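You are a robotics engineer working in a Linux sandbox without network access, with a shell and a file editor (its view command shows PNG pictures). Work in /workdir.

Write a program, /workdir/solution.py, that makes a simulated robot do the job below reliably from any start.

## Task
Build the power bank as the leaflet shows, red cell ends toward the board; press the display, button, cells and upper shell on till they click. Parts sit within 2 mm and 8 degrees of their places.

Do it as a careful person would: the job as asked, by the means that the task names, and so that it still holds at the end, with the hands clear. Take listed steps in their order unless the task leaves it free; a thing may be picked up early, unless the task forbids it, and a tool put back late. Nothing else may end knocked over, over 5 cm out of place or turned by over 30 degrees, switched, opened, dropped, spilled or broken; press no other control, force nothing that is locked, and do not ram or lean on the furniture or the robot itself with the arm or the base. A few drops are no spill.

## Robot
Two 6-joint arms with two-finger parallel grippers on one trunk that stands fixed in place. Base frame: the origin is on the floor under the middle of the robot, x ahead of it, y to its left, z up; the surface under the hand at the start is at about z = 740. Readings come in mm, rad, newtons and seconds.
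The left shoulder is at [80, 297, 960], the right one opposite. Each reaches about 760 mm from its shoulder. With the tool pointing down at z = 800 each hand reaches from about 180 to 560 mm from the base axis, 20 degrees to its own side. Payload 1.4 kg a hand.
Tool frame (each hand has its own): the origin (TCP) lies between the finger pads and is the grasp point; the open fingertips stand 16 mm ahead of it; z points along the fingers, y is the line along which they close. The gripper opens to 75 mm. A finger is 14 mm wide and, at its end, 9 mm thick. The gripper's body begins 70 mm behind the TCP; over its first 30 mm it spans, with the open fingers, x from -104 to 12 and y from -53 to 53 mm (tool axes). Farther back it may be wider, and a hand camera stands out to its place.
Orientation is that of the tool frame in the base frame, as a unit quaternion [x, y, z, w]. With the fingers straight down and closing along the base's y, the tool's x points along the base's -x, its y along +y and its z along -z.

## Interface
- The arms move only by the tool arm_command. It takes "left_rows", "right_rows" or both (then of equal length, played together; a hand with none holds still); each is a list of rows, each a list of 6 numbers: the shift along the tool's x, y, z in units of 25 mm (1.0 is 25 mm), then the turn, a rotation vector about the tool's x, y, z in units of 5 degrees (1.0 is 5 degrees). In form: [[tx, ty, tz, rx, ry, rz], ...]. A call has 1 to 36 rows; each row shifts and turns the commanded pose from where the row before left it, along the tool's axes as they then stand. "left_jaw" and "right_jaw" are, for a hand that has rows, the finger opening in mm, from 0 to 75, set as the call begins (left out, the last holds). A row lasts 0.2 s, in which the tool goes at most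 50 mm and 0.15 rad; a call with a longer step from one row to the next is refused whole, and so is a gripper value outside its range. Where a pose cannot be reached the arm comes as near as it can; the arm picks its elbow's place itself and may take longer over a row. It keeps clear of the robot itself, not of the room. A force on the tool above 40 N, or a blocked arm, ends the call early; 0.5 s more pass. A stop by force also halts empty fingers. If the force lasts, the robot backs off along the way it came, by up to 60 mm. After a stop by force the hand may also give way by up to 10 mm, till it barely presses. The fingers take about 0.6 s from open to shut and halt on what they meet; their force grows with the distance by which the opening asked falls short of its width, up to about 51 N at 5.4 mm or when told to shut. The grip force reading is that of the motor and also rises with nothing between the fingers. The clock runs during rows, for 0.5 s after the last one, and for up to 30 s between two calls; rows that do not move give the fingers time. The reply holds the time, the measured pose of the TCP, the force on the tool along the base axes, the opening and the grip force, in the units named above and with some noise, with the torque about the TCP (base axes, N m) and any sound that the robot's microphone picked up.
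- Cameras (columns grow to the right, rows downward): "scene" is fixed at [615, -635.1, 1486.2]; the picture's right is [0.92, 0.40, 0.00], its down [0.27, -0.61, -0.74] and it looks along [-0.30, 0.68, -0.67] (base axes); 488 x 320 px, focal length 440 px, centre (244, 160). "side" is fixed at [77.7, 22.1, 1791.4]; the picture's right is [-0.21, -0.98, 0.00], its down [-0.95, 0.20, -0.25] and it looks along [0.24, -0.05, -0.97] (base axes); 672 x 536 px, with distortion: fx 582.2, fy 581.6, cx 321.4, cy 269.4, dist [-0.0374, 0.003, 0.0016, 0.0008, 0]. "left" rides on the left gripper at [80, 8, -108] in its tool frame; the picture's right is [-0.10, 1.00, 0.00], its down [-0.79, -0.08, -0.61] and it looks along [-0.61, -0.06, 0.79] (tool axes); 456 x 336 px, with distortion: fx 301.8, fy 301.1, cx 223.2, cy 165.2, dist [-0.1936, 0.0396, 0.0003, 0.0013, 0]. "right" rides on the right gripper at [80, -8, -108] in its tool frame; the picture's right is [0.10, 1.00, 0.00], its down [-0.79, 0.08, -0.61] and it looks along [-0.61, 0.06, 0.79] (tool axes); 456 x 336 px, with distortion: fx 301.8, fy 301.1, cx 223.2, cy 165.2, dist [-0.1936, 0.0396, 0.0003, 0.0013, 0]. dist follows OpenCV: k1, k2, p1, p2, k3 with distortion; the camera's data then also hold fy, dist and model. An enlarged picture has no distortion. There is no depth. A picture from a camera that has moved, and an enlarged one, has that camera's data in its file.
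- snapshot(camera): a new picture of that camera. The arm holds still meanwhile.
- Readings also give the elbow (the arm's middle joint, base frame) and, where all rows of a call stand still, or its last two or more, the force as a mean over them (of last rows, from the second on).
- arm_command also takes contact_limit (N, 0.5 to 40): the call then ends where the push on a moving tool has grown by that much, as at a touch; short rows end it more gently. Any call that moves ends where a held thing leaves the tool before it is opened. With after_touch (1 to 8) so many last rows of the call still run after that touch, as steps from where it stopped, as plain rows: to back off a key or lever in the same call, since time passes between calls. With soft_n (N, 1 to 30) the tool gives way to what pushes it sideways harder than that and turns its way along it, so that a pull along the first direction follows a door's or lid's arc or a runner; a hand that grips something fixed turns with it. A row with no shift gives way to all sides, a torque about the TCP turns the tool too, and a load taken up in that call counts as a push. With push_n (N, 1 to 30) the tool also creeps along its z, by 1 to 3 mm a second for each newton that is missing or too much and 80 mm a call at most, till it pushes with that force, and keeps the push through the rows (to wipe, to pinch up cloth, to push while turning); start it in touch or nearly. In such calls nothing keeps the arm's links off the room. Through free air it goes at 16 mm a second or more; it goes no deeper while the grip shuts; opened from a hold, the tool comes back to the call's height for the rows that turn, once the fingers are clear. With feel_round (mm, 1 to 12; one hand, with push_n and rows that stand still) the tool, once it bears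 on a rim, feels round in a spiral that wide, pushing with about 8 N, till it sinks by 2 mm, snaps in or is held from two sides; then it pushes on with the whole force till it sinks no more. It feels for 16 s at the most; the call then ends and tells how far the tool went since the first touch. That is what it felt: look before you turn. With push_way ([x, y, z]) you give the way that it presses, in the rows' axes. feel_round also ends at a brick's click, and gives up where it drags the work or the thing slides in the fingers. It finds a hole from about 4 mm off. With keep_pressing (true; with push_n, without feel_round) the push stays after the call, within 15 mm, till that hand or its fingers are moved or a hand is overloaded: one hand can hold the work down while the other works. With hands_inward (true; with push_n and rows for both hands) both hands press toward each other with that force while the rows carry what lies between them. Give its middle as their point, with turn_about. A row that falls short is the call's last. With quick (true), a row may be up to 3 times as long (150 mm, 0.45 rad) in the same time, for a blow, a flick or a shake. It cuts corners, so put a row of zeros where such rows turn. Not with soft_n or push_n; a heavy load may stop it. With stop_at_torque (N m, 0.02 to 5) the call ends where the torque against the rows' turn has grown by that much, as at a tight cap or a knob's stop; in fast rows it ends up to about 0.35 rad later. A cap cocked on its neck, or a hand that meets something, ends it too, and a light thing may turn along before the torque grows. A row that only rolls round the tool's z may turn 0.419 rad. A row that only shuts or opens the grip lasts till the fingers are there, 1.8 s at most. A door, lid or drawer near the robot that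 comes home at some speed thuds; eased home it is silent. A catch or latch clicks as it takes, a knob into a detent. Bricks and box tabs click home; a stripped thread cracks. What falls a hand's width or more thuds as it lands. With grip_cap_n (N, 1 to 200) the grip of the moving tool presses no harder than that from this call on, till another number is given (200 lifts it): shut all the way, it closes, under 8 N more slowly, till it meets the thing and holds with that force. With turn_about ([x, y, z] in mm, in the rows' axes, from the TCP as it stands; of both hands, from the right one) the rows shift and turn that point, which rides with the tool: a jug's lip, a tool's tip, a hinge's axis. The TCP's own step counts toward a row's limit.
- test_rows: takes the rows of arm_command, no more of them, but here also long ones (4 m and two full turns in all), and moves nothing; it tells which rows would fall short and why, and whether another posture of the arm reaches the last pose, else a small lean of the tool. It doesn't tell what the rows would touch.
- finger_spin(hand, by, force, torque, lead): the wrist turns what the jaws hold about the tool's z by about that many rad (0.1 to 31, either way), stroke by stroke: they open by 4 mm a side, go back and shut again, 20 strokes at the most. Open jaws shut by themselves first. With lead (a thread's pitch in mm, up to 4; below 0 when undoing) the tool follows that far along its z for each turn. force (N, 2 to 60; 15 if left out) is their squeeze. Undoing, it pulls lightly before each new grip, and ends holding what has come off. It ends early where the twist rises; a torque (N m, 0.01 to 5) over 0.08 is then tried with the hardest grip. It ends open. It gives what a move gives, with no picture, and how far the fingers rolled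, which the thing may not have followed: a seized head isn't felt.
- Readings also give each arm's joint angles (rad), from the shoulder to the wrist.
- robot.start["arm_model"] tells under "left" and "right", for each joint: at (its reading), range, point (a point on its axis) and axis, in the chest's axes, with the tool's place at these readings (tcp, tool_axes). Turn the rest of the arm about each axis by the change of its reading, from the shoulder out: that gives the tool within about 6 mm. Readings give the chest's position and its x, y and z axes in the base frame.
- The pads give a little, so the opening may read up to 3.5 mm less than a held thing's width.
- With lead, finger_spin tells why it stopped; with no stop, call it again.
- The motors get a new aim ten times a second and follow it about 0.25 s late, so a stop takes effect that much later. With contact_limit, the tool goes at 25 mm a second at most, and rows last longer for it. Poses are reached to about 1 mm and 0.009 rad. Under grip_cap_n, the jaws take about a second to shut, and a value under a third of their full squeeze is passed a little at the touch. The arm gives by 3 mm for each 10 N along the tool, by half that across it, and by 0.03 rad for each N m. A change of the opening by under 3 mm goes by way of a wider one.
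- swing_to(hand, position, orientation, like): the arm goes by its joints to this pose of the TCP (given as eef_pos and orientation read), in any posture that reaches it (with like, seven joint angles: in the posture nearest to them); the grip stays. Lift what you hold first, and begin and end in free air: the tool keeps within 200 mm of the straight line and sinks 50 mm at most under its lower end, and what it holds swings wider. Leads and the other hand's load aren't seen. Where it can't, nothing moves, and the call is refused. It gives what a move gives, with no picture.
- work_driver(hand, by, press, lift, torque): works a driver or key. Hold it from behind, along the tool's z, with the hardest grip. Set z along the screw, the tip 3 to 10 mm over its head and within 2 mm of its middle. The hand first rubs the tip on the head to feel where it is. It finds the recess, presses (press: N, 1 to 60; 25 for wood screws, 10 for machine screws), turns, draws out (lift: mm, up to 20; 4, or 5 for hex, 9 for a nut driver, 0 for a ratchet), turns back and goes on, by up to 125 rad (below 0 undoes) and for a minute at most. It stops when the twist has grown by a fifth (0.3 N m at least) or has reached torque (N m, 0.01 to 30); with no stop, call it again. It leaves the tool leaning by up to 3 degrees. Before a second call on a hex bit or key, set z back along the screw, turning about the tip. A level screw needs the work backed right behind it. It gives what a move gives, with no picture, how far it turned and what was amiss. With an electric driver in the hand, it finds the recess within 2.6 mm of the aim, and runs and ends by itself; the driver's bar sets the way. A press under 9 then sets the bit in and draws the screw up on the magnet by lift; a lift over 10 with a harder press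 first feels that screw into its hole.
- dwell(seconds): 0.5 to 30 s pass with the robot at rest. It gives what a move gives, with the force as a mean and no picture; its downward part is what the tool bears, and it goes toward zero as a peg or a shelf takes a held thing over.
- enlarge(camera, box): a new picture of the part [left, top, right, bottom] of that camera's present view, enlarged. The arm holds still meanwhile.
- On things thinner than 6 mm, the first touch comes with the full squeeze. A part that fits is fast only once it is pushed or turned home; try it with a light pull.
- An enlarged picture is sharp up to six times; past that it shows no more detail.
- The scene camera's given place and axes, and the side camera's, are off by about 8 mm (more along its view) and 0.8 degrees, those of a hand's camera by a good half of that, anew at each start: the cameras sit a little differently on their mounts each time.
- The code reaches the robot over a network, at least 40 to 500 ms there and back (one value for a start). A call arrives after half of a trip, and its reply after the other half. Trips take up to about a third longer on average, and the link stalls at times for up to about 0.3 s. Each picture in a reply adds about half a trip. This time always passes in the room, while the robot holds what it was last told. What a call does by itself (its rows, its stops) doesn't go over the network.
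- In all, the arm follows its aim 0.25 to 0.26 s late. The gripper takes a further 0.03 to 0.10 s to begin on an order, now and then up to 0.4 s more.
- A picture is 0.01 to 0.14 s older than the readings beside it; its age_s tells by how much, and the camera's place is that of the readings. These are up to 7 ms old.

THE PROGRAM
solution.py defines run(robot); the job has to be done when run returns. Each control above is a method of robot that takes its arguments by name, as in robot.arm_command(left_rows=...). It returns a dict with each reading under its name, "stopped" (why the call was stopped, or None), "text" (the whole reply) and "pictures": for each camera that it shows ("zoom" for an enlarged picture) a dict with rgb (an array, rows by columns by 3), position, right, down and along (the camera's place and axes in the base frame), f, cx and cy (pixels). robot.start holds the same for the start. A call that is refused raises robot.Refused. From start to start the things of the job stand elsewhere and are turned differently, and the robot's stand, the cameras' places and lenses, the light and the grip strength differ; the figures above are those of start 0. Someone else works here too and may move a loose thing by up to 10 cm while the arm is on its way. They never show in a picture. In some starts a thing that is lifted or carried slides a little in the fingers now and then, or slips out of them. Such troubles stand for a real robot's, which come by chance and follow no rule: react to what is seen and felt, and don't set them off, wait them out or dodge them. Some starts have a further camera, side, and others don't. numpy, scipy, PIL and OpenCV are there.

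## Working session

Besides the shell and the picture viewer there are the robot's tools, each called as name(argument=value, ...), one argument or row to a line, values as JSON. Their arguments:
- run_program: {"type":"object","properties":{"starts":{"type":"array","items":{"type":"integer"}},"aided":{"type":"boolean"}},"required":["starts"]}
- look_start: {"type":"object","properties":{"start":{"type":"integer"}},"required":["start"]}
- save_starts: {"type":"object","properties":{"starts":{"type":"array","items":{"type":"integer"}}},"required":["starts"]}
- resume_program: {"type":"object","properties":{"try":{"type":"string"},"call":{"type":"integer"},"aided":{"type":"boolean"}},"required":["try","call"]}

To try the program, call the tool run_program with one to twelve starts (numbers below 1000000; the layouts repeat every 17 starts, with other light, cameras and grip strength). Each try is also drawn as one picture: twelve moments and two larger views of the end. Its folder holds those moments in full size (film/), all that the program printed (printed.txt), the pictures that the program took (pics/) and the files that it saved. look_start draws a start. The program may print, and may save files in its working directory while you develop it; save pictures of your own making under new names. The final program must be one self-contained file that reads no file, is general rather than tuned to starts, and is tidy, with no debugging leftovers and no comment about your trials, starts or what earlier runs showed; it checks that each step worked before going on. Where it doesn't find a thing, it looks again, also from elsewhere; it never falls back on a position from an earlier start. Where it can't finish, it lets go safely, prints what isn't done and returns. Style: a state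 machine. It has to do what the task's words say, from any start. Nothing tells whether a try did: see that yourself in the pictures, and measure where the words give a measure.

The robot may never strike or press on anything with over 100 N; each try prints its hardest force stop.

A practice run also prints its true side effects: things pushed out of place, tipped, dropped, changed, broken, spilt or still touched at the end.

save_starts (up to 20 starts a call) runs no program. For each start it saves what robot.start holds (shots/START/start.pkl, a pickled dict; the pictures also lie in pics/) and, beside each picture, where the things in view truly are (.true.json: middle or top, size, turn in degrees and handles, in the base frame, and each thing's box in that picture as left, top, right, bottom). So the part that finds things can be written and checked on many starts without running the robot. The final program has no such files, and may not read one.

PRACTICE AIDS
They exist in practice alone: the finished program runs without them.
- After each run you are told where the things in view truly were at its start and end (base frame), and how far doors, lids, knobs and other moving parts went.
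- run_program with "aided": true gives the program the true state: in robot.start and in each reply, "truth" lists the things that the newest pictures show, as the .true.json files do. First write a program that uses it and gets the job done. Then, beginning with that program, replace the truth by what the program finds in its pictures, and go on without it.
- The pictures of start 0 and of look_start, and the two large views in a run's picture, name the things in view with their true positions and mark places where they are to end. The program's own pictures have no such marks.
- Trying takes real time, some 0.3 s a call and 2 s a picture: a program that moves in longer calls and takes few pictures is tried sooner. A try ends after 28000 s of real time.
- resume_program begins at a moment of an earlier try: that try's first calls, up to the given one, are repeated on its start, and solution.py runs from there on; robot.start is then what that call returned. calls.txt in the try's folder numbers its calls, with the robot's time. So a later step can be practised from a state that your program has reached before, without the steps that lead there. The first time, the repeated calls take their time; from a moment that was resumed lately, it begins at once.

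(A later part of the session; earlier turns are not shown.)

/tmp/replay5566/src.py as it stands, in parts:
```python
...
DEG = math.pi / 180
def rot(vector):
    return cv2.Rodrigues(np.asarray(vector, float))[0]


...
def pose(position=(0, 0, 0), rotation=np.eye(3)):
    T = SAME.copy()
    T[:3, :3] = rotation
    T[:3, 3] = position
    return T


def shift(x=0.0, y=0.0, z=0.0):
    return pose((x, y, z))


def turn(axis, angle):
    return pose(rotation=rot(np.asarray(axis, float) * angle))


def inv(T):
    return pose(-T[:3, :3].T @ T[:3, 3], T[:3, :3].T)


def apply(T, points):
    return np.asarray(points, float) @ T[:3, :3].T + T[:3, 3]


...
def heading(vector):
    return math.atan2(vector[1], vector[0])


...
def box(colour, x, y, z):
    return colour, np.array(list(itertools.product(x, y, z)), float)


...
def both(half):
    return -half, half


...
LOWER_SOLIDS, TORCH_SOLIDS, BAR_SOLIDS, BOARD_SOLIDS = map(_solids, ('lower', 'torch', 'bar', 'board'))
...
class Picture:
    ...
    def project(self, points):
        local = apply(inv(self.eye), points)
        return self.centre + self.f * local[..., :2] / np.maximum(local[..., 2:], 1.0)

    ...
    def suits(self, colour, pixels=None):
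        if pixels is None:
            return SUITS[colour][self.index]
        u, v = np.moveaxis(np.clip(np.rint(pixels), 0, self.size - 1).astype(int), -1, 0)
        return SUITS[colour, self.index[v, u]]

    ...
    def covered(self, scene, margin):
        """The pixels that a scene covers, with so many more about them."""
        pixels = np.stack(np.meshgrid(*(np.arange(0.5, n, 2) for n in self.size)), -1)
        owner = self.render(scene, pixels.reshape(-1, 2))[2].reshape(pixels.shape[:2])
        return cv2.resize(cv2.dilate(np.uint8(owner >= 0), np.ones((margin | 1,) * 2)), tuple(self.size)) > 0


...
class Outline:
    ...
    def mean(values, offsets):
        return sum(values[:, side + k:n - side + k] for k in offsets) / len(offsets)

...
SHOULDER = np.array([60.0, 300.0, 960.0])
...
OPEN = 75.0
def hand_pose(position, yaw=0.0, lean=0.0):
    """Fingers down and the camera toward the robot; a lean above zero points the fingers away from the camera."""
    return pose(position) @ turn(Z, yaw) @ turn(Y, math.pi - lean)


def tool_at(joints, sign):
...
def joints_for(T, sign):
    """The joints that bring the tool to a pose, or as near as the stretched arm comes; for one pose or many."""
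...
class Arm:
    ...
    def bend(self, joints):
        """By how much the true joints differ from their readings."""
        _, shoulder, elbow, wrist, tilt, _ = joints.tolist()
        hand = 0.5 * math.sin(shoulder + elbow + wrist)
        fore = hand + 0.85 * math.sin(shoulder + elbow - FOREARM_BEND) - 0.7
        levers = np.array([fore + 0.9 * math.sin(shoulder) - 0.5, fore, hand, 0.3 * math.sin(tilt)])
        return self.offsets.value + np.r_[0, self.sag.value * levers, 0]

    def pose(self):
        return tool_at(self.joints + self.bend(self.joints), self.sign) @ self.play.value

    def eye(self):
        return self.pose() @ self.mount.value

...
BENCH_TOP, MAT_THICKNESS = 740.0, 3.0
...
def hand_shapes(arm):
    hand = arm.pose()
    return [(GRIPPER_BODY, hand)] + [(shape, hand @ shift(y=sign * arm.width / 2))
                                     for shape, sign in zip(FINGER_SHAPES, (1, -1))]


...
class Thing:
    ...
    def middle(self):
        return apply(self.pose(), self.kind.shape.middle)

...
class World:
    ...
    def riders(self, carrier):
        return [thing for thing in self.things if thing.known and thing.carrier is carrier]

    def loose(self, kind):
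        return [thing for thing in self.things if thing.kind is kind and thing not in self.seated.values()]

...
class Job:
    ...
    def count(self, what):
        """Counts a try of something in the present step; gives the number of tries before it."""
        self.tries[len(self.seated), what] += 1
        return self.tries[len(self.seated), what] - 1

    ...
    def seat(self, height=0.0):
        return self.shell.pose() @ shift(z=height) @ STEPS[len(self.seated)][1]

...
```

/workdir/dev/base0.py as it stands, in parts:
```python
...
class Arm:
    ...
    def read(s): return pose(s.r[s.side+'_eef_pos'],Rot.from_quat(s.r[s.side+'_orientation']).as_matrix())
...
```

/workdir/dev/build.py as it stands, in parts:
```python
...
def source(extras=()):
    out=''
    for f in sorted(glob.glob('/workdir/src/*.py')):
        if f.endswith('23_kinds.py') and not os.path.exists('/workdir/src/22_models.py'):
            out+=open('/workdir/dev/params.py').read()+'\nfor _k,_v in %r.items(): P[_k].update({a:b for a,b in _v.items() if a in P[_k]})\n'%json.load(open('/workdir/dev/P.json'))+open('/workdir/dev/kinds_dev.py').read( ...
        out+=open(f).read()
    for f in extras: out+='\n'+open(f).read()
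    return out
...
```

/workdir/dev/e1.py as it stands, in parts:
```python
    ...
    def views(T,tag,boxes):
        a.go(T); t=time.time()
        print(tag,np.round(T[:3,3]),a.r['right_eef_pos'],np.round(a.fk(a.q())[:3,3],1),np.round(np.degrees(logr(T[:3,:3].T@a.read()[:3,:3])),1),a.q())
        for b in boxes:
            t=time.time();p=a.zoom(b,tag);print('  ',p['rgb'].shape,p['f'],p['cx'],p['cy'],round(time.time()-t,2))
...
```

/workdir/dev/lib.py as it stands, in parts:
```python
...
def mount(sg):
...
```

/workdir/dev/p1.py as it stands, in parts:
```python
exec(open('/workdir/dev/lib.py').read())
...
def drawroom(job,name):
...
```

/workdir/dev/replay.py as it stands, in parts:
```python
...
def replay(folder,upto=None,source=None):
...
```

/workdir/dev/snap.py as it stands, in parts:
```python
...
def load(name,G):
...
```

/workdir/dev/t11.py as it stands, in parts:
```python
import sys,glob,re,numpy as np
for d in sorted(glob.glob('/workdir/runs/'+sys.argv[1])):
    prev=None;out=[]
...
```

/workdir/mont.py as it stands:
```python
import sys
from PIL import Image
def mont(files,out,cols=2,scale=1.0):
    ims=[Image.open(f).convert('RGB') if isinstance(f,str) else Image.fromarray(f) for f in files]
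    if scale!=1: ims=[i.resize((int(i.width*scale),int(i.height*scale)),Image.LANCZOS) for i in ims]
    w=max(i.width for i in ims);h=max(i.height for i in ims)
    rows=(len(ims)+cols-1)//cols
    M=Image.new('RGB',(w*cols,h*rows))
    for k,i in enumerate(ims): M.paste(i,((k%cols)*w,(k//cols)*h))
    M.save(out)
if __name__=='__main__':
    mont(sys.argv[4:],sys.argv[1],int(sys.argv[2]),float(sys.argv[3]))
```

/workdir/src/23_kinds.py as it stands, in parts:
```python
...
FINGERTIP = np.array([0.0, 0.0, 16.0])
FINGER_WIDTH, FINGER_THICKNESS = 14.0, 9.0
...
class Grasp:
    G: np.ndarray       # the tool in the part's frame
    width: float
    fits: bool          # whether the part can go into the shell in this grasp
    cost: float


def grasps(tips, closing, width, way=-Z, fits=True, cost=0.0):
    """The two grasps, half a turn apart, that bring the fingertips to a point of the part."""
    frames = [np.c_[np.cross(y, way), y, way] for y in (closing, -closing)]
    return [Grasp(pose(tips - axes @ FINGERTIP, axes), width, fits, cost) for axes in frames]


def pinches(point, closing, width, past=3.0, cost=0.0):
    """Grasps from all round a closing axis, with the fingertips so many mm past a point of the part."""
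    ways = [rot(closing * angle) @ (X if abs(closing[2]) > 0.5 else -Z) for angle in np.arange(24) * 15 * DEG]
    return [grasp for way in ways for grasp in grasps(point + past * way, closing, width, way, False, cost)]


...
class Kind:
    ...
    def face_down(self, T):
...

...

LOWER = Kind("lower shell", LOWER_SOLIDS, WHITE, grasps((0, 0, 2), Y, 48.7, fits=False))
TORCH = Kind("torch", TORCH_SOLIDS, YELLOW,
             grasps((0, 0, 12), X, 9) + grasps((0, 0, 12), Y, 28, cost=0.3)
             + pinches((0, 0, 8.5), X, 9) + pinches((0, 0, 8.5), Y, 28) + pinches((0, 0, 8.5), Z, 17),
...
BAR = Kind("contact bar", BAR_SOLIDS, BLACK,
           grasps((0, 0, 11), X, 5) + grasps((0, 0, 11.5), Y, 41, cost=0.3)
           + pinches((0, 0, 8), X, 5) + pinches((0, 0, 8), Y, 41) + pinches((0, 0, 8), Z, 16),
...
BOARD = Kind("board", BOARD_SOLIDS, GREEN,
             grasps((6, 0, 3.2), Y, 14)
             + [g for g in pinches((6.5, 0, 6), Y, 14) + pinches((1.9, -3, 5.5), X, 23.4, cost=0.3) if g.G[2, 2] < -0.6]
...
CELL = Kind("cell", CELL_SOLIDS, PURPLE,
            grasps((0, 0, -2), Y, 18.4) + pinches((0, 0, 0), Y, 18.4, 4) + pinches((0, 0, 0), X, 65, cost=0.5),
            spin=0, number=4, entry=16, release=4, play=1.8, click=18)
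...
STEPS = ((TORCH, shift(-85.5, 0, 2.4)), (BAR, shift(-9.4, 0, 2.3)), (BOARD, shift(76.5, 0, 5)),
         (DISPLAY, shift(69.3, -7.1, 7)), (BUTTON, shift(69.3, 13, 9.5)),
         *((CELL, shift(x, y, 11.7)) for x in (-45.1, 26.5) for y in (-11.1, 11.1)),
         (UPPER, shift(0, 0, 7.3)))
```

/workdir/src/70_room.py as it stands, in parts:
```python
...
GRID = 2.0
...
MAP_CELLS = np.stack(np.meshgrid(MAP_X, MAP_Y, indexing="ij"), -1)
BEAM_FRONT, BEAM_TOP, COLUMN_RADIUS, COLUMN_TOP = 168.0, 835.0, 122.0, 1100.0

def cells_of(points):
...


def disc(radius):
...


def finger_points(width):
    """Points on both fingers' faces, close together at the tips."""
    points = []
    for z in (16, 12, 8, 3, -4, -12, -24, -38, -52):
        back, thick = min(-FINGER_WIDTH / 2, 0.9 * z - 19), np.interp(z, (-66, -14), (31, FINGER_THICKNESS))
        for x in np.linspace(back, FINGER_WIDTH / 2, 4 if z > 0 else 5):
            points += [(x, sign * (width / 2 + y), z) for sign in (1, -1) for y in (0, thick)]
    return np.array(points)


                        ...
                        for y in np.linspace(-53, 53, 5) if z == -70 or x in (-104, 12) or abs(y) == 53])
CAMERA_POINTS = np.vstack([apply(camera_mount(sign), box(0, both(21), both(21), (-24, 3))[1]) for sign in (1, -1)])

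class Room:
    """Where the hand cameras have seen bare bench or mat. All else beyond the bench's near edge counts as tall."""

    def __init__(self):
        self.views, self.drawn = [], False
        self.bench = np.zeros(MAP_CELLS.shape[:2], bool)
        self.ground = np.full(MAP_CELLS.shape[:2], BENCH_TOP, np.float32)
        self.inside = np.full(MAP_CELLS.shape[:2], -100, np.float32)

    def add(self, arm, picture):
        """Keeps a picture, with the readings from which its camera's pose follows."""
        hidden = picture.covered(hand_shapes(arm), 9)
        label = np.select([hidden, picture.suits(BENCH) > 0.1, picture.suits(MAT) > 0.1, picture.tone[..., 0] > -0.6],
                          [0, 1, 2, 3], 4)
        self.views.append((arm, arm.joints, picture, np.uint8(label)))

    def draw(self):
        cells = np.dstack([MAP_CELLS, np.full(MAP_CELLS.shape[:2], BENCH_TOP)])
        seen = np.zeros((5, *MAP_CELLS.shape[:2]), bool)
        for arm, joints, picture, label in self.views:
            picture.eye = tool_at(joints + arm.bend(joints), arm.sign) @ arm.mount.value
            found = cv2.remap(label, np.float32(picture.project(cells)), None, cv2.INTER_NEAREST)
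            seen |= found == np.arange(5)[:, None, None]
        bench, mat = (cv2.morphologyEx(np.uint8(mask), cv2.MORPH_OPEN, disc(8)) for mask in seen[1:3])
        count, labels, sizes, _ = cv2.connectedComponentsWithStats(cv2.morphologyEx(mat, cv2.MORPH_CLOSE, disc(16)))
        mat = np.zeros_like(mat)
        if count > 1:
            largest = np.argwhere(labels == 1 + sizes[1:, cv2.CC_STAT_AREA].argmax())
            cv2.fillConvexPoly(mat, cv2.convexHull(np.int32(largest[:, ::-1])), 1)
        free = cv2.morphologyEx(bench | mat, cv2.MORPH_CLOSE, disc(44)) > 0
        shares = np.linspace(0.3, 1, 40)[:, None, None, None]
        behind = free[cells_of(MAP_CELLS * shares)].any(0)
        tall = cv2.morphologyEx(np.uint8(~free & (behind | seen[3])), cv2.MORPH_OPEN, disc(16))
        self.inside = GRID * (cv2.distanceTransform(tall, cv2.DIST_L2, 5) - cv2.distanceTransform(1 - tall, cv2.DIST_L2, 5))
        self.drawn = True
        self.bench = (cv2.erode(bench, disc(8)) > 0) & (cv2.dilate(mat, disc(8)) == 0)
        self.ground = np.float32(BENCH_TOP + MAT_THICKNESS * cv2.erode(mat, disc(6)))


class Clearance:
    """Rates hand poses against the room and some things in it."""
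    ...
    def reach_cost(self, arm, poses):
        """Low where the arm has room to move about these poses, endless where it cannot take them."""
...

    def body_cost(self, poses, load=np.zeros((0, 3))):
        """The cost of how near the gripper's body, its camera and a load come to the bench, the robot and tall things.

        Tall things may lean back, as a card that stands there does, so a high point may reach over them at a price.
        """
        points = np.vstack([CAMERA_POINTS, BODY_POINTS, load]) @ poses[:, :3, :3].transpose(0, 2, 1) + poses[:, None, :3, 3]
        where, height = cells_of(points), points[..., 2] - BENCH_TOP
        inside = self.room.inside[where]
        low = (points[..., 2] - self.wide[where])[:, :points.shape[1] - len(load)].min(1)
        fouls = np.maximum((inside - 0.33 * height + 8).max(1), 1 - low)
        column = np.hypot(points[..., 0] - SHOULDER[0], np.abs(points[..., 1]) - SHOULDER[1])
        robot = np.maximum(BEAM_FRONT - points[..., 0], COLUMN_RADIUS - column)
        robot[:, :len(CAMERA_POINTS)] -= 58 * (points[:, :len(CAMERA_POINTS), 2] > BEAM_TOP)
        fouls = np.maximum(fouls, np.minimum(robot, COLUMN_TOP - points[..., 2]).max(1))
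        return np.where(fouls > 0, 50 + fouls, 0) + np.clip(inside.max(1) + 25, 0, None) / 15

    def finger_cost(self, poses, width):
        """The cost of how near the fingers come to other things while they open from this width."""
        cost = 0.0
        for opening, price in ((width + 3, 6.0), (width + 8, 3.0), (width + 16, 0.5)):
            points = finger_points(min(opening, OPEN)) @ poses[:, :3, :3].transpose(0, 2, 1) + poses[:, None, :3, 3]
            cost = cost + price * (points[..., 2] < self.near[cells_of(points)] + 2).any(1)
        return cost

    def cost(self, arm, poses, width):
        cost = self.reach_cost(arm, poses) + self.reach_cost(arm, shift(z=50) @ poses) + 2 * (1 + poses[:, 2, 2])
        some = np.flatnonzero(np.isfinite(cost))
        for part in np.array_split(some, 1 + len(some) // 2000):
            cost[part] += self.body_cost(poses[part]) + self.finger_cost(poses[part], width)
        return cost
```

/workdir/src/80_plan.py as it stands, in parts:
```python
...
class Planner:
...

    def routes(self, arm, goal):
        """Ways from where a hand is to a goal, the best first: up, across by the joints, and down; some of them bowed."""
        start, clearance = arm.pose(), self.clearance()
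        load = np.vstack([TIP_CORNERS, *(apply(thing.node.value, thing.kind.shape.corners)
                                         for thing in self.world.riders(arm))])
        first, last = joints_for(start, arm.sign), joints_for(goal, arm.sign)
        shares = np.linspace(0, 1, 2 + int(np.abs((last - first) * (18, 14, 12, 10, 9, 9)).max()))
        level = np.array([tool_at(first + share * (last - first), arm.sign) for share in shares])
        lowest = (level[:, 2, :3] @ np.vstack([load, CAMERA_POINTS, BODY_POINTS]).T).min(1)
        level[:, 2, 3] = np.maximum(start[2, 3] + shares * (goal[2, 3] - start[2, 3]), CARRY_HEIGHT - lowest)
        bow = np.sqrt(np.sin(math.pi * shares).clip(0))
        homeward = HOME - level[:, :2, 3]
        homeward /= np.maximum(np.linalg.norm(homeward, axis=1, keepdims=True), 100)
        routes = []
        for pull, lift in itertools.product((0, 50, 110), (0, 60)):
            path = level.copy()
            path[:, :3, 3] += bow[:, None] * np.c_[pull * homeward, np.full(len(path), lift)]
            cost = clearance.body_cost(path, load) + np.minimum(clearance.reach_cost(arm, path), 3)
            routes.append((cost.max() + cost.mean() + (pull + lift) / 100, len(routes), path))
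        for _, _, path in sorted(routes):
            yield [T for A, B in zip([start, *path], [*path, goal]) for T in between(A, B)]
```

View /workdir/tmp/a.png

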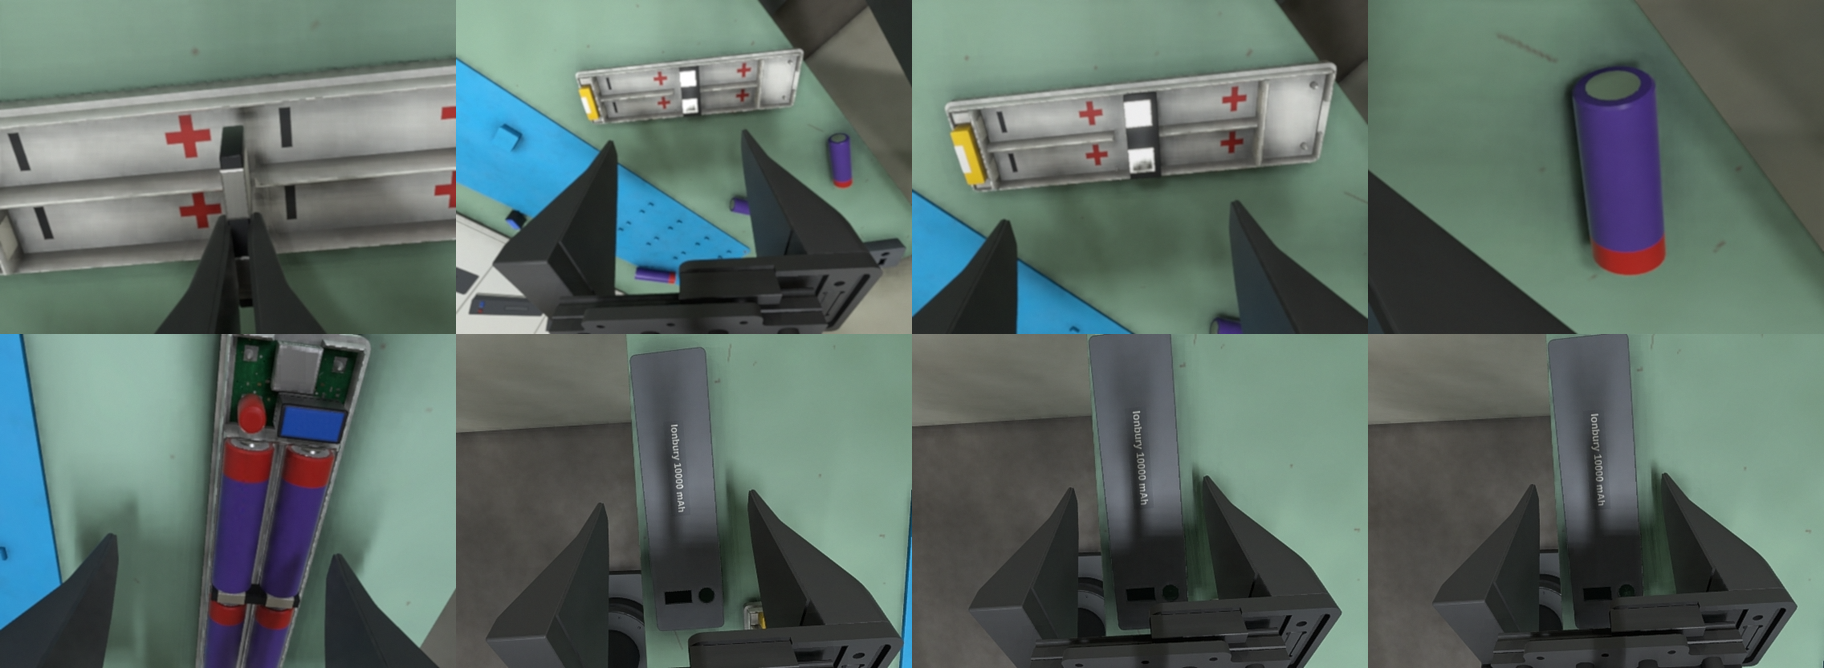

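```bash
cd /workdir && python3 - <<'EOF'
import re
def sub(f,a,b,n=1):
    s=open(f).read();assert s.count(a)>=1,(f,a);open(f,'w').write(s.replace(a,b) if n==0 else s.replace(a,b,n))
K='src/23_kinds.py'
sub(K,'''def grasps(tips, closing, width, way=-Z, fits=True, cost=0.0):
    """The two grasps, half a turn apart, that bring the fingertips to a point of the part."""
    frames = [np.c_[np.cross(y, way), y, way] for y in (closing, -closing)]
    return [Grasp(pose(tips - axes @ FINGERTIP, axes), width, fits, cost) for axes in frames]


def pinches(point, closing, width, past=3.0, cost=0.0):
    """Grasps from all round a closing axis, with the fingertips so many mm past a point of the part."""
    ways = [rot(closing * angle) @ (X if abs(closing[2]) > 0.5 else -Z) for angle in np.arange(24) * 15 * DEG]
    return [grasp for way in ways for grasp in grasps(point + past * way, closing, width, way, False, cost)]
''','''def tool_on(tips, closing, way):
    """The tool's pose with the fingertips at a point."""
    return pose(tips, np.c_[np.cross(closing, way), closing, way]) @ shift(*-FINGERTIP)


def holds(tips, closing, width, cost=0.0, rise=0.0):
    """Grasps from above, in which a part can go into the shell. The leaning ones reach farther; their tips may rise."""
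    return [Grasp(tool_on(tips + rise * math.sin(lean) * Z, y, rot(-y * lean) @ -Z), width, True, cost + 10 * lean)
            for lean in (0, 14 * DEG, 26 * DEG) for y in (closing, -closing)]


def pinches(point, closing, width, past=3.0, cost=0.0):
    """Grasps from all round a closing axis, with the fingertips so many mm past a point of the part."""
    ways = [rot(closing * angle) @ (X if abs(closing[2]) > 0.5 else -Z) for angle in np.arange(24) * 15 * DEG]
    return [Grasp(tool_on(point + past * way, y, way), width, False, cost) for way in ways for y in (closing, -closing)]
''')
sub(K,'''    cost: float
''','''    cost: float
    rough: bool = False     # whether the part may turn as the fingers shut on it
''')
sub(K,'''LOWER = Kind("lower shell", LOWER_SOLIDS, WHITE, grasps((0, 0, 2), Y, 48.7, fits=False))''','''LOWER = Kind("lower shell", LOWER_SOLIDS, WHITE, pinches((0, 0, 6), Y, 48.7))''')
sub(K,'grasps((0, 0, 12), X, 9) + grasps((0, 0, 12), Y, 28, cost=0.3)','holds((0, 0, 11), X, 9) + holds((0, 0, 11.5), Y, 28, cost=0.3)')
sub(K,'grasps((0, 0, 11), X, 5) + grasps((0, 0, 11.5), Y, 41, cost=0.3)','holds((0, 0, 10), X, 5) + holds((0, 0, 11), Y, 41, cost=0.3)')
sub(K,'grasps((6, 0, 3.2), Y, 14)','holds((6, 0, 3.2), Y, 14, rise=FINGER_WIDTH / 2)')
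sub(K,' grasps((',' holds((',0)
R='src/70_room.py'
sub(R,'box(0, both(21), both(21), (-24, 3))','box(0, both(13), both(13), (-24, 1))')
sub(R,'''        return np.where(fouls > 0, 50 + fouls, 0) + np.clip(inside.max(1) + 25, 0, None) / 15
''','''        return np.where(fouls > 0, 50 + fouls, 0) + np.clip(inside.max(1) + 25, 0, None) / 15 + np.clip(3 - low / 4, 0, 3)
''')
sub(R,'((width + 3, 6.0), (width + 8, 3.0), (width + 16, 0.5))','((width + 3, 12.0), (width + 8, 4.0), (width + 16, 0.5))')
sub(R,'''        cost = self.reach_cost(arm, poses) + self.reach_cost(arm, shift(z=50) @ poses) + 2 * (1 + poses[:, 2, 2])
''','''        cost = self.reach_cost(arm, poses) + 2 * (1 + poses[:, 2, 2])
        cost += self.reach_cost(arm, shift(z=20) @ poses) + np.minimum(self.reach_cost(arm, shift(z=50) @ poses), 3)
''')
EOF
cat > /tmp/new_plan.py <<'EOF'
# ---------------------------------------------------------------------------
# Planning: which hand takes a part how, and whether it must be set down on the way
# ---------------------------------------------------------------------------

LEAN_IN, LEAN_OUT = -38 * DEG, 52 * DEG
TIP_CORNERS = FINGERTIP + np.outer(both(FINGER_WIDTH / 2), X)
CARRY_HEIGHT = BENCH_TOP + 45
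HOME = np.array([300.0, 0.0])
AWKWARD, RISKY, HOPELESS = 8.0, 20.0, 100.0


def workable(poses, width, floor):
    """Hand poses with their lean limited and their fingertips kept off the floor, and what that costs."""
    lean = np.arctan2(-poses[:, 2, 0], -poses[:, 2, 2])
    excess = lean - np.clip(lean, LEAN_IN, LEAN_OUT)
    upright = np.tile(np.eye(4), (len(poses), 1, 1))
    upright[:, :3, :3] = Rotation.from_rotvec(np.outer(excess, Y)).as_matrix()
    poses = poses @ shift(*FINGERTIP) @ upright @ shift(*-FINGERTIP)
    lowest = (poses[:, 2, :3] @ TIP_CORNERS.T).min(1) + poses[:, 2, 3] - np.abs(poses[:, 2, 1]) * (width / 2 + FINGER_THICKNESS + 3)
    rise = np.clip(floor + 0.8 - lowest, 0, None)
    poses[:, 2, 3] += rise
    fine = (np.abs(excess) < 12 * DEG) & (np.abs(poses[:, 2, 1]) < 0.4) & (rise < 6)
    return poses, np.where(fine, rise / 6 + 3 * np.abs(excess), np.inf)


def outline_of(points, count):
    """So many points on each side of the outline that these points have from above."""
    hull = cv2.convexHull(np.float32(points[:, :2]))[:, 0]
    return np.linspace(hull, np.roll(hull, 1, 0), count).reshape(-1, 2)


def rough_grasps(thing, arm):
    """Grasps of a part's near end, not square to it, for where the arm can only just reach."""
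    T, points = thing.pose(), thing.points()
    rim = np.c_[outline_of(points, 30), np.full(30 * len(outline_of(points, 1)), points[:, 2].min())]
    bearing = heading(thing.middle() - SHOULDER * (1, arm.sign, 1))
    grasps = []
    for yaw, lean, depth in itertools.product(np.arange(-40, 41, 8), (28, 42, 52), (8, 13, 20)):
        frame = turn(Z, bearing + yaw * DEG)
        local = apply(inv(frame), rim)
        front = min(local[:, 0].min() + depth, local[:, 0].mean() + 7)
        held, passed = (local[local[:, 0] < front + more, 1] for more in (0, 4))
        tips = (front - 4, (held.min() + held.max()) / 2, local[0, 2] + min(8, 0.6 * np.ptp(points[:, 2])))
        G = inv(T) @ frame @ hand_pose(tips, 0, lean * DEG) @ shift(*-FINGERTIP)
        width = 2 * np.abs(passed - tips[1]).max()
        skew = math.acos(min(np.abs(G[:3, 1]).max(), 1))
        if width < OPEN - 7:
            grasps.append(Grasp(G, width, False, 8 * skew + 16 / depth, True))
    return grasps


@dataclass
class Move:
    thing: Thing
    arm: Arm
    grasp: Grasp
    turn: np.ndarray        # the turn of the part, leaving it alike, that goes with the grasp
    aside: np.ndarray       # where to set it down if it does not go into the shell
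    direct: bool
    cost: float
    width: float = 0.0      # the opening at which the fingers took hold


class Planner:
    def __init__(self, world, room):
        self.world, self.room = world, room
        self.failures = []      # things, and the arms and hand poses with which they could not be taken

    def clearance(self, *without):
        return Clearance(self.room, [thing for thing in self.world.things if thing.known and thing not in without
                                     and thing.carrier not in (*without, *self.world.arms)])

    def grasp_costs(self, clearance, kind, grasps, rests):
        """For each pose of a part at rest, each arm and each grasp: the cost of that hand pose."""
        floors = np.array([apply(T, kind.shape.points)[:, 2].min() for T in rests])
        costs = np.full((len(rests), 2, len(grasps)), np.inf)
        for number, grasp in enumerate(grasps):
            poses, cost = workable(rests @ grasp.G, grasp.width, floors)
            some = np.flatnonzero(np.isfinite(cost))
            for side, arm in enumerate(self.world.arms if len(some) else ()):
                costs[some, side, number] = (1 + grasp.cost * (not grasp.fits) + cost[some] + self.grudge(kind, arm, poses[some])
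                                             + clearance.cost(arm, poses[some], grasp.width))
        return costs

    def grudge(self, kind, arm, poses):
        """The extra cost of hand poses like those that have failed."""
        near = [(np.linalg.norm(poses[:, :3, 3] - T[:3, 3], axis=1) < 20) * np.exp(12 * ((poses[:, :3, :3] * T[:3, :3]).sum((1, 2)) - 3))
                for failed, by, T in self.failures if failed is kind and by is arm]
        return 3 * sum(near)

    def seat_costs(self, clearance, grasps, seats):
        """As grasp_costs, for putting a part into its seat."""
        costs = np.full((len(seats), 2, len(grasps)), np.inf)
        for number, grasp in enumerate(grasps):
            for side, arm in enumerate(self.world.arms if grasp.fits else ()):
                costs[:, side, number] = 1 + grasp.cost + clearance.cost(arm, seats @ grasp.G, grasp.width)
        return costs

    def resting_places(self, clearance, kind, faces):
        """Poses in which a part could be set down on bare bench, at places spread about the middle."""
        taken = np.float32(~self.room.bench | (clearance.wide > BENCH_TOP))
        half = math.ceil(kind.shape.reach / GRID) + 1
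        places = []
        for face, yaw in itertools.product(faces, np.arange(0, 360, 15 if kind.shape.reach > 50 else 30)):
            T = kind.resting(face, (0, 0, 0), yaw * DEG)
            foot = np.zeros((2 * half + 1,) * 2, np.float32)
            cv2.fillConvexPoly(foot, np.int32(np.rint(outline_of(apply(T, kind.shape.points), 1)[:, ::-1] / GRID)) + half, 1)
            fits = MAP_CELLS[(cv2.filter2D(taken, -1, foot) < 0.5) & (MAP_CELLS[..., 0] > 220)]
            for wish in itertools.product((290, 370, 440), (-200, -70, 70, 200)) if len(fits) else ():
                places.append(shift(*fits[((fits - wish) ** 2).sum(1).argmin()], BENCH_TOP) @ T)
        return np.unique(np.reshape(places, (-1, 4, 4)), axis=0)

    def can_seat(self, arm, hand, width):
        """Whether an arm can take this pose over the shell."""
        loads = self.world.riders(arm)
        return self.clearance(self.world.shell, *loads).cost(arm, hand[None], width)[0] < HOPELESS / 2

    def shell_costs(self, poses, steps):
        """For poses of the lower shell: the cost of the hardest of these steps."""
        clearance = Clearance(self.room, [])
        return np.max([self.seat_costs(clearance, kind.grasps, poses @ seat).min((1, 2)) for kind, seat in steps], 0)

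    def plan(self, things, steps):
        """The first move on the cheapest way to bring one of these parts into the seat of the first step.

        For the lower shell: to a place at which all the steps can be done.
        """
        move = self.cheapest(things, steps, things[0].kind.grasps)
        for thing in things if move.cost > RISKY and things[0].kind.shape.reach < 50 else ():
            rough = [grasp for arm in self.world.arms for grasp in rough_grasps(thing, arm)]
            costs = self.grasp_costs(self.clearance(thing), thing.kind, rough, thing.pose()[None]).min((0, 1))
            other = self.cheapest([thing], steps, thing.kind.grasps + [rough[k] for k in np.argsort(costs)[:8]])
            move = min(move, other, key=lambda move: move.cost)
        return move

    def cheapest(self, things, steps, grasps):
        kind, shell = things[0].kind, self.world.shell
        upright = all(kind.face_down(thing.pose()) is kind.faces[0] for thing in things)
        clearance = self.clearance(*things[:1] if len(things) == 1 else ())
        places = self.resting_places(clearance, kind, kind.faces[:1] if upright else kind.faces)
        costs = self.grasp_costs(clearance, kind, grasps, places) + 1
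        if kind is LOWER:
            finish, resting = np.full(costs.shape[1:], np.inf), 5 * self.shell_costs(places, steps)
        else:
            finish = self.seat_costs(self.clearance(shell, *things), grasps, (shell.pose() @ steps[0][1])[None])[0]
            resting = np.full(len(places), np.inf)
        for _ in range(4):
            onward = costs + resting[:, None, None]
            held = np.minimum(finish, onward.min(0, initial=np.inf))
            resting = np.minimum(resting, (costs + held).min((1, 2)))
        moves = []
        for thing in things:
            total = held + self.grasp_costs(self.clearance(thing), kind, grasps, thing.pose() @ np.array(kind.turns))
            alike, side, number = np.unravel_index(total.argmin(), total.shape)
            ways = onward[:, side, number]
            moves.append(Move(thing, self.world.arms[side], grasps[number], kind.turns[alike],
                              places[ways.argmin()] if np.isfinite(ways).any() else thing.pose() @ kind.turns[alike],
                              bool(finish[side, number] <= held[side, number]), total.min()))
        return min(moves, key=lambda move: move.cost)

EOF
python3 - <<'EOF'
s=open('/workdir/src/80_plan.py').read()
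open('/workdir/src/80_plan.py','w').write(open('/tmp/new_plan.py').read()+s[s.index('    def routes('):])
EOF
cd /workdir; ls snaps; cat > dev/p2.py <<'EOF'
exec(open('/workdir/dev/lib.py').read())
import snap
def show(job,m):
    H=workable((m.thing.pose()@m.turn@m.grasp.G)[None],m.grasp.width,m.thing.points()[:,2].min())[0][0]
    return '%-12s %s %s direct %d rough %d fits %d w %.0f lean %.0f cost %.1f joints %s aside %s'%(m.thing.kind.name,m.thing.middle()[:2].round(),m.arm.side[0],m.direct,m.grasp.rough,m.grasp.fits,m.grasp.width,math.atan2(-H[2,0],-H[2,2])/DEG,m.cost,joints_for(H,m.arm.sign).round(2)[[2,3,5]],m.aside[:2,3].round())
if __name__=='__main__':
  for name in sys.argv[1:]:
    job=snap.load(name,globals());pl=job.planner;n=len(job.seated);print(name,'shell cost',pl.shell_costs(job.shell.pose()[None],STEPS[n:]))
    t0=time.time();print(show(job,pl.plan([job.shell],STEPS[n:])),'%.1fs'%(time.time()-t0))
    cells=job.world.loose(CELL)
    for k in range(n,10):
        kind=STEPS[k][0];t=cells.pop() if kind is CELL else job.world.loose(kind)[0]
        if t.known: t0=time.time();print(show(job,pl.plan([t],STEPS[k:])),'%.1fs'%(time.time()-t0))
EOF
python3 dev/p2.py 019_start6_end 019_start7_end 019_start15_end
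```

```text
019_start15_end.pkl
019_start6_end.pkl
019_start7_end.pkl
019_start6_end shell cost [1.04]
lower shell  [440.  57.] l direct 0 rough 0 fits 0 w 49 lean 0 cost 8.0 joints [1.21 0.92 0.95] aside [384. 200.] 2.8s
torch        [710. 127.] l direct 0 rough 0 fits 0 w 28 lean 52 cost 16.1 joints [0.53 0.39 0.49] aside [440. -70.] 2.7s
contact bar  [706.   5.] r direct 0 rough 1 fits 0 w 6 lean 52 cost 16.0 joints [0.56 0.22 0.11] aside [390.  70.] 6.8s
board        [ 520. -202.] r direct 0 rough 0 fits 1 w 14 lean -0 cost 6.0 joints [1.   1.03 0.73] aside [362. -70.] 1.7s
display      [ 496. -110.] r direct 0 rough 0 fits 1 w 22 lean 0 cost 6.0 joints [1.09 0.99 1.24] aside [360.  54.] 2.4s
button       [612. 197.] l direct 0 rough 0 fits 1 w 9 lean 26 cost 6.4 joints [0.92 0.73 0.7 ] aside [360. 202.] 2.0s
cell         [639. -58.] r direct 0 rough 0 fits 0 w 65 lean 45 cost 8.3 joints [ 1.17  0.09 -0.12] aside [378.  70.] 2.2s
cell         [680. 215.] l direct 0 rough 0 fits 0 w 18 lean 44 cost 7.3 joints [0.69 0.57 0.71] aside [380. 200.] 2.2s
cell         [486. 243.] l direct 1 rough 0 fits 1 w 18 lean -0 cost 4.4 joints [1.22 0.92 0.17] aside [378. -70.] 2.1s
cell         [525.  56.] l direct 1 rough 0 fits 1 w 18 lean -2 cost 2.2 joints [0.84 1.1  1.77] aside [388. 176.] 2.1s
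upper shell  [525. 375.] l direct 0 rough 0 fits 1 w 48 lean 14 cost 6.2 joints [ 1.38  0.63 -0.4 ] aside [404. 260.] 2.3s
019_start7_end shell cost [84.77]
lower shell  [461.  45.] r direct 0 rough 0 fits 0 w 49 lean 0 cost 14.9 joints [ 0.58  1.24 -1.58] aside [ 288. -280.] 3.2s
torch        [318. -16.] r direct 0 rough 0 fits 0 w 9 lean -15 cost 11.1 joints [1.4  0.97 0.81] aside [ 378. -140.] 3.0s
contact bar  [344. -98.] l direct 1 rough 0 fits 1 w 5 lean 0 cost 5.2 joints [ 0.66  1.21 -0.68] aside [290. -70.] 2.8s
board        [380.  10.] l direct 0 rough 0 fits 0 w 23 lean -15 cost 90.7 joints [1.4  0.85 1.32] aside [440. -70.] 7.7s
display      [ 380. -269.] r direct 1 rough 0 fits 1 w 11 lean 14 cost 64.1 joints [ 2.18  0.31 -0.52] aside [370. -70.] 9.2s
button       [ 346. -402.] r direct 1 rough 0 fits 1 w 9 lean 26 cost 61.5 joints [ 2.52 -0.12  0.21] aside [370. -70.] 4.5s
cell         [ 282. -182.] r direct 0 rough 0 fits 1 w 18 lean -0 cost 10.4 joints [2.28 0.44 0.59] aside [432. -62.] 2.6s
cell         [701. 138.] l direct 0 rough 1 fits 0 w 19 lean 42 cost 12.2 joints [0.64 0.54 0.53] aside [440. -70.] 5.3s
cell         [ 498. -147.] r direct 0 rough 0 fits 1 w 18 lean -0 cost 62.7 joints [1.24 0.92 1.37] aside [382. -56.] 6.5s
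cell         [567.  34.] l direct 0 rough 0 fits 1 w 18 lean 29 cost 10.7 joints [0.96 0.61 0.56] aside [370. -58.] 1.8s
upper shell  [553. 161.] l direct 1 rough 0 fits 1 w 48 lean 0 cost inf joints [ 0.24  1.41 -0.95] aside [553. 161.] 1.8s
019_start15_end shell cost [1.]
lower shell  [490. 155.] l direct 0 rough 0 fits 0 w 49 lean -0 cost 8.0 joints [ 1.44  0.81 -1.72] aside [404.  54.] 2.1s
contact bar  [705. -36.] r direct 0 rough 1 fits 0 w 9 lean 52 cost 14.9 joints [ 0.67  0.19 -0.21] aside [434.  70.] 7.2s
board        [606.  53.] l direct 0 rough 0 fits 0 w 14 lean 45 cost 7.8 joints [0.72 0.68 0.95] aside [428.  62.] 2.3s
display      [595. 148.] l direct 0 rough 0 fits 1 w 22 lean 26 cost 6.4 joints [1.04 0.63 0.58] aside [432.  70.] 3.4s
button       [639. 116.] l direct 0 rough 0 fits 0 w 9 lean 30 cost 7.1 joints [0.72 0.63 0.11] aside [440. -70.] 2.2s
cell         [545. 439.] l direct 1 rough 0 fits 1 w 18 lean 14 cost 5.2 joints [ 1.    0.95 -1.16] aside [412.  70.] 2.8s
cell         [503. -74.] r direct 0 rough 0 fits 1 w 18 lean 14 cost 6.1 joints [1.13 0.79 0.69] aside [378.  70.] 2.8s
cell         [391. 282.] l direct 1 rough 0 fits 1 w 18 lean -0 cost 4.7 joints [ 1.91  0.6  -0.68] aside [378.  70.] 1.9s
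cell         [408. 197.] l direct 1 rough 0 fits 1 w 18 lean -0 cost 2.0 joints [ 1.9   0.6  -1.46] aside [378.  70.] 2.2s
upper shell  [406. 432.] l direct 1 rough 0 fits 1 w 48 lean 0 cost 3.4 joints [1.87 0.59 1.31] aside [420.  46.] 2.3s
```

```bash
cd /workdir && python3 - <<'EOF'
def sub(f,a,b,n=1):
    s=open(f).read();assert s.count(a)>=1,(f,a);open(f,'w').write(s.replace(a,b) if n==0 else s.replace(a,b,n))
R='src/70_room.py'
sub(R,'''        hidden = picture.covered(hand_shapes(arm), 9)
        label = np.select([hidden, picture.suits(BENCH) > 0.1, picture.suits(MAT) > 0.1, picture.tone[..., 0] > -0.6],
                          [0, 1, 2, 3], 4)
        self.views.append((arm, arm.joints, picture, np.uint8(label)))
''','''        label = np.select([picture.covered(hand_shapes(arm), 9), picture.suits(BENCH) > 0.1, picture.suits(MAT) > 0.1], [0, 1, 2])
        self.views.append((arm, arm.joints, picture, np.uint8(label)))
''')
s=open(R).read()
a=s.index('        seen = np.zeros((5');b=s.index('        self.inside = GRID')
s=s[:a]+'''        seen = np.zeros((3, *MAP_CELLS.shape[:2]), bool)
        for arm, joints, picture, label in self.views:
            picture.eye = tool_at(joints + arm.bend(joints), arm.sign) @ arm.mount.value
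            found = cv2.remap(label, np.float32(picture.project(cells)), None, cv2.INTER_NEAREST)
            seen |= found == np.arange(3)[:, None, None]
        bench, mat = (cv2.morphologyEx(np.uint8(mask), cv2.MORPH_OPEN, disc(8)) for mask in seen[1:])
        mat = cv2.fillConvexPoly(np.zeros_like(mat), largest_outline(cv2.morphologyEx(mat, cv2.MORPH_CLOSE, disc(16))), 1)
        free = cv2.morphologyEx(bench | mat, cv2.MORPH_CLOSE, disc(44))
        behind = free[cells_of(MAP_CELLS * np.linspace(0.3, 1, 40)[:, None, None, None])].any(0)
        corners = MAP_CELLS[tuple(cv2.approxPolyDP(largest_outline(free), 3, True)[:, 0].T[::-1])]
        for a, b in zip(corners, np.roll(corners, 1, 0)):
            outward = np.array([b[1] - a[1], a[0] - b[0]])
            outward *= np.sign(outward @ (a - corners.mean(0)))
            if np.linalg.norm(outward) > 80 and outward @ (a - HOME / 2) > 0:
                behind |= MAP_CELLS @ outward > a @ outward
        tall = cv2.morphologyEx(np.uint8(behind & (free == 0)), cv2.MORPH_OPEN, disc(16))
'''+s[b:]
s=s.replace('''def finger_points(width):''','''def largest_outline(mask):
    """The convex outline of the largest patch in a mask."""
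    outlines = cv2.findContours(mask, cv2.RETR_EXTERNAL, cv2.CHAIN_APPROX_SIMPLE)[0]
    return cv2.convexHull(max(outlines, key=cv2.contourArea, default=np.zeros((1, 1, 2), np.int32)))


def finger_points(width):''')
s=s.replace('''"""Where the hand cameras have seen bare bench or mat. All else beyond the bench's near edge counts as tall."""''','''"""Where the hand cameras have seen bare bench or mat. All else behind it or beyond its far edges counts as tall."""''')
s=s.replace('''BEAM_FRONT, BEAM_TOP''','''HOME = np.array([300.0, 0.0])
BEAM_FRONT, BEAM_TOP''',1)
open(R,'w').write(s)
sub('src/80_plan.py','HOME = np.array([300.0, 0.0])\n','')
K='src/23_kinds.py'
sub(K,'''LOWER = Kind("lower shell", LOWER_SOLIDS, WHITE, pinches((0, 0, 6), Y, 48.7))''','''LOWER = Kind("lower shell", LOWER_SOLIDS, WHITE,
             [grasp for x in (0, -50, 50) for grasp in pinches((x, 0, 6), Y, 48.7, cost=abs(x) / 25)])''')
sub(K,'''holds((0, 0, 7), Y, 48.3) + pinches((0, 0, 8), Y, 48.3),''','''holds((0, 0, 7), Y, 48.3) + [grasp for x in (0, -55, 55) for grasp in pinches((x, 0, 8), Y, 48.3, cost=abs(x) / 25)],''')
EOF
cat > dev/p3.py <<'EOF'
"""room maps from the surveys of recorded runs, drawn by the present source"""
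exec(open('/workdir/dev/p1.py').read().split("if __name__")[0])
from replay import replay
import build
src=build.source(['/workdir/dev/hooks.py'])+'\nDEV["survey_only"]=True\n'
ims=[]
for run in sys.argv[1:]:
    G=replay('/workdir/runs/'+run,None,src);job=G['DEV']['job'];ims.append(drawroom(job,run))
mont(ims,'/workdir/tmp/a.png',3,1)
EOF
rm -f tmp/*; ls snaps; time python3 dev/p3.py 019_start7 019_start11 019_start0 019_start5 019_start4 019_start16
```

```text
019_start11_584.pkl
019_start15_end.pkl
019_start16_289.pkl
019_start4_end.pkl
019_start6_end.pkl
019_start7_end.pkl
real	4m7.740s
user	4m28.179s
sys	0m7.467s
```

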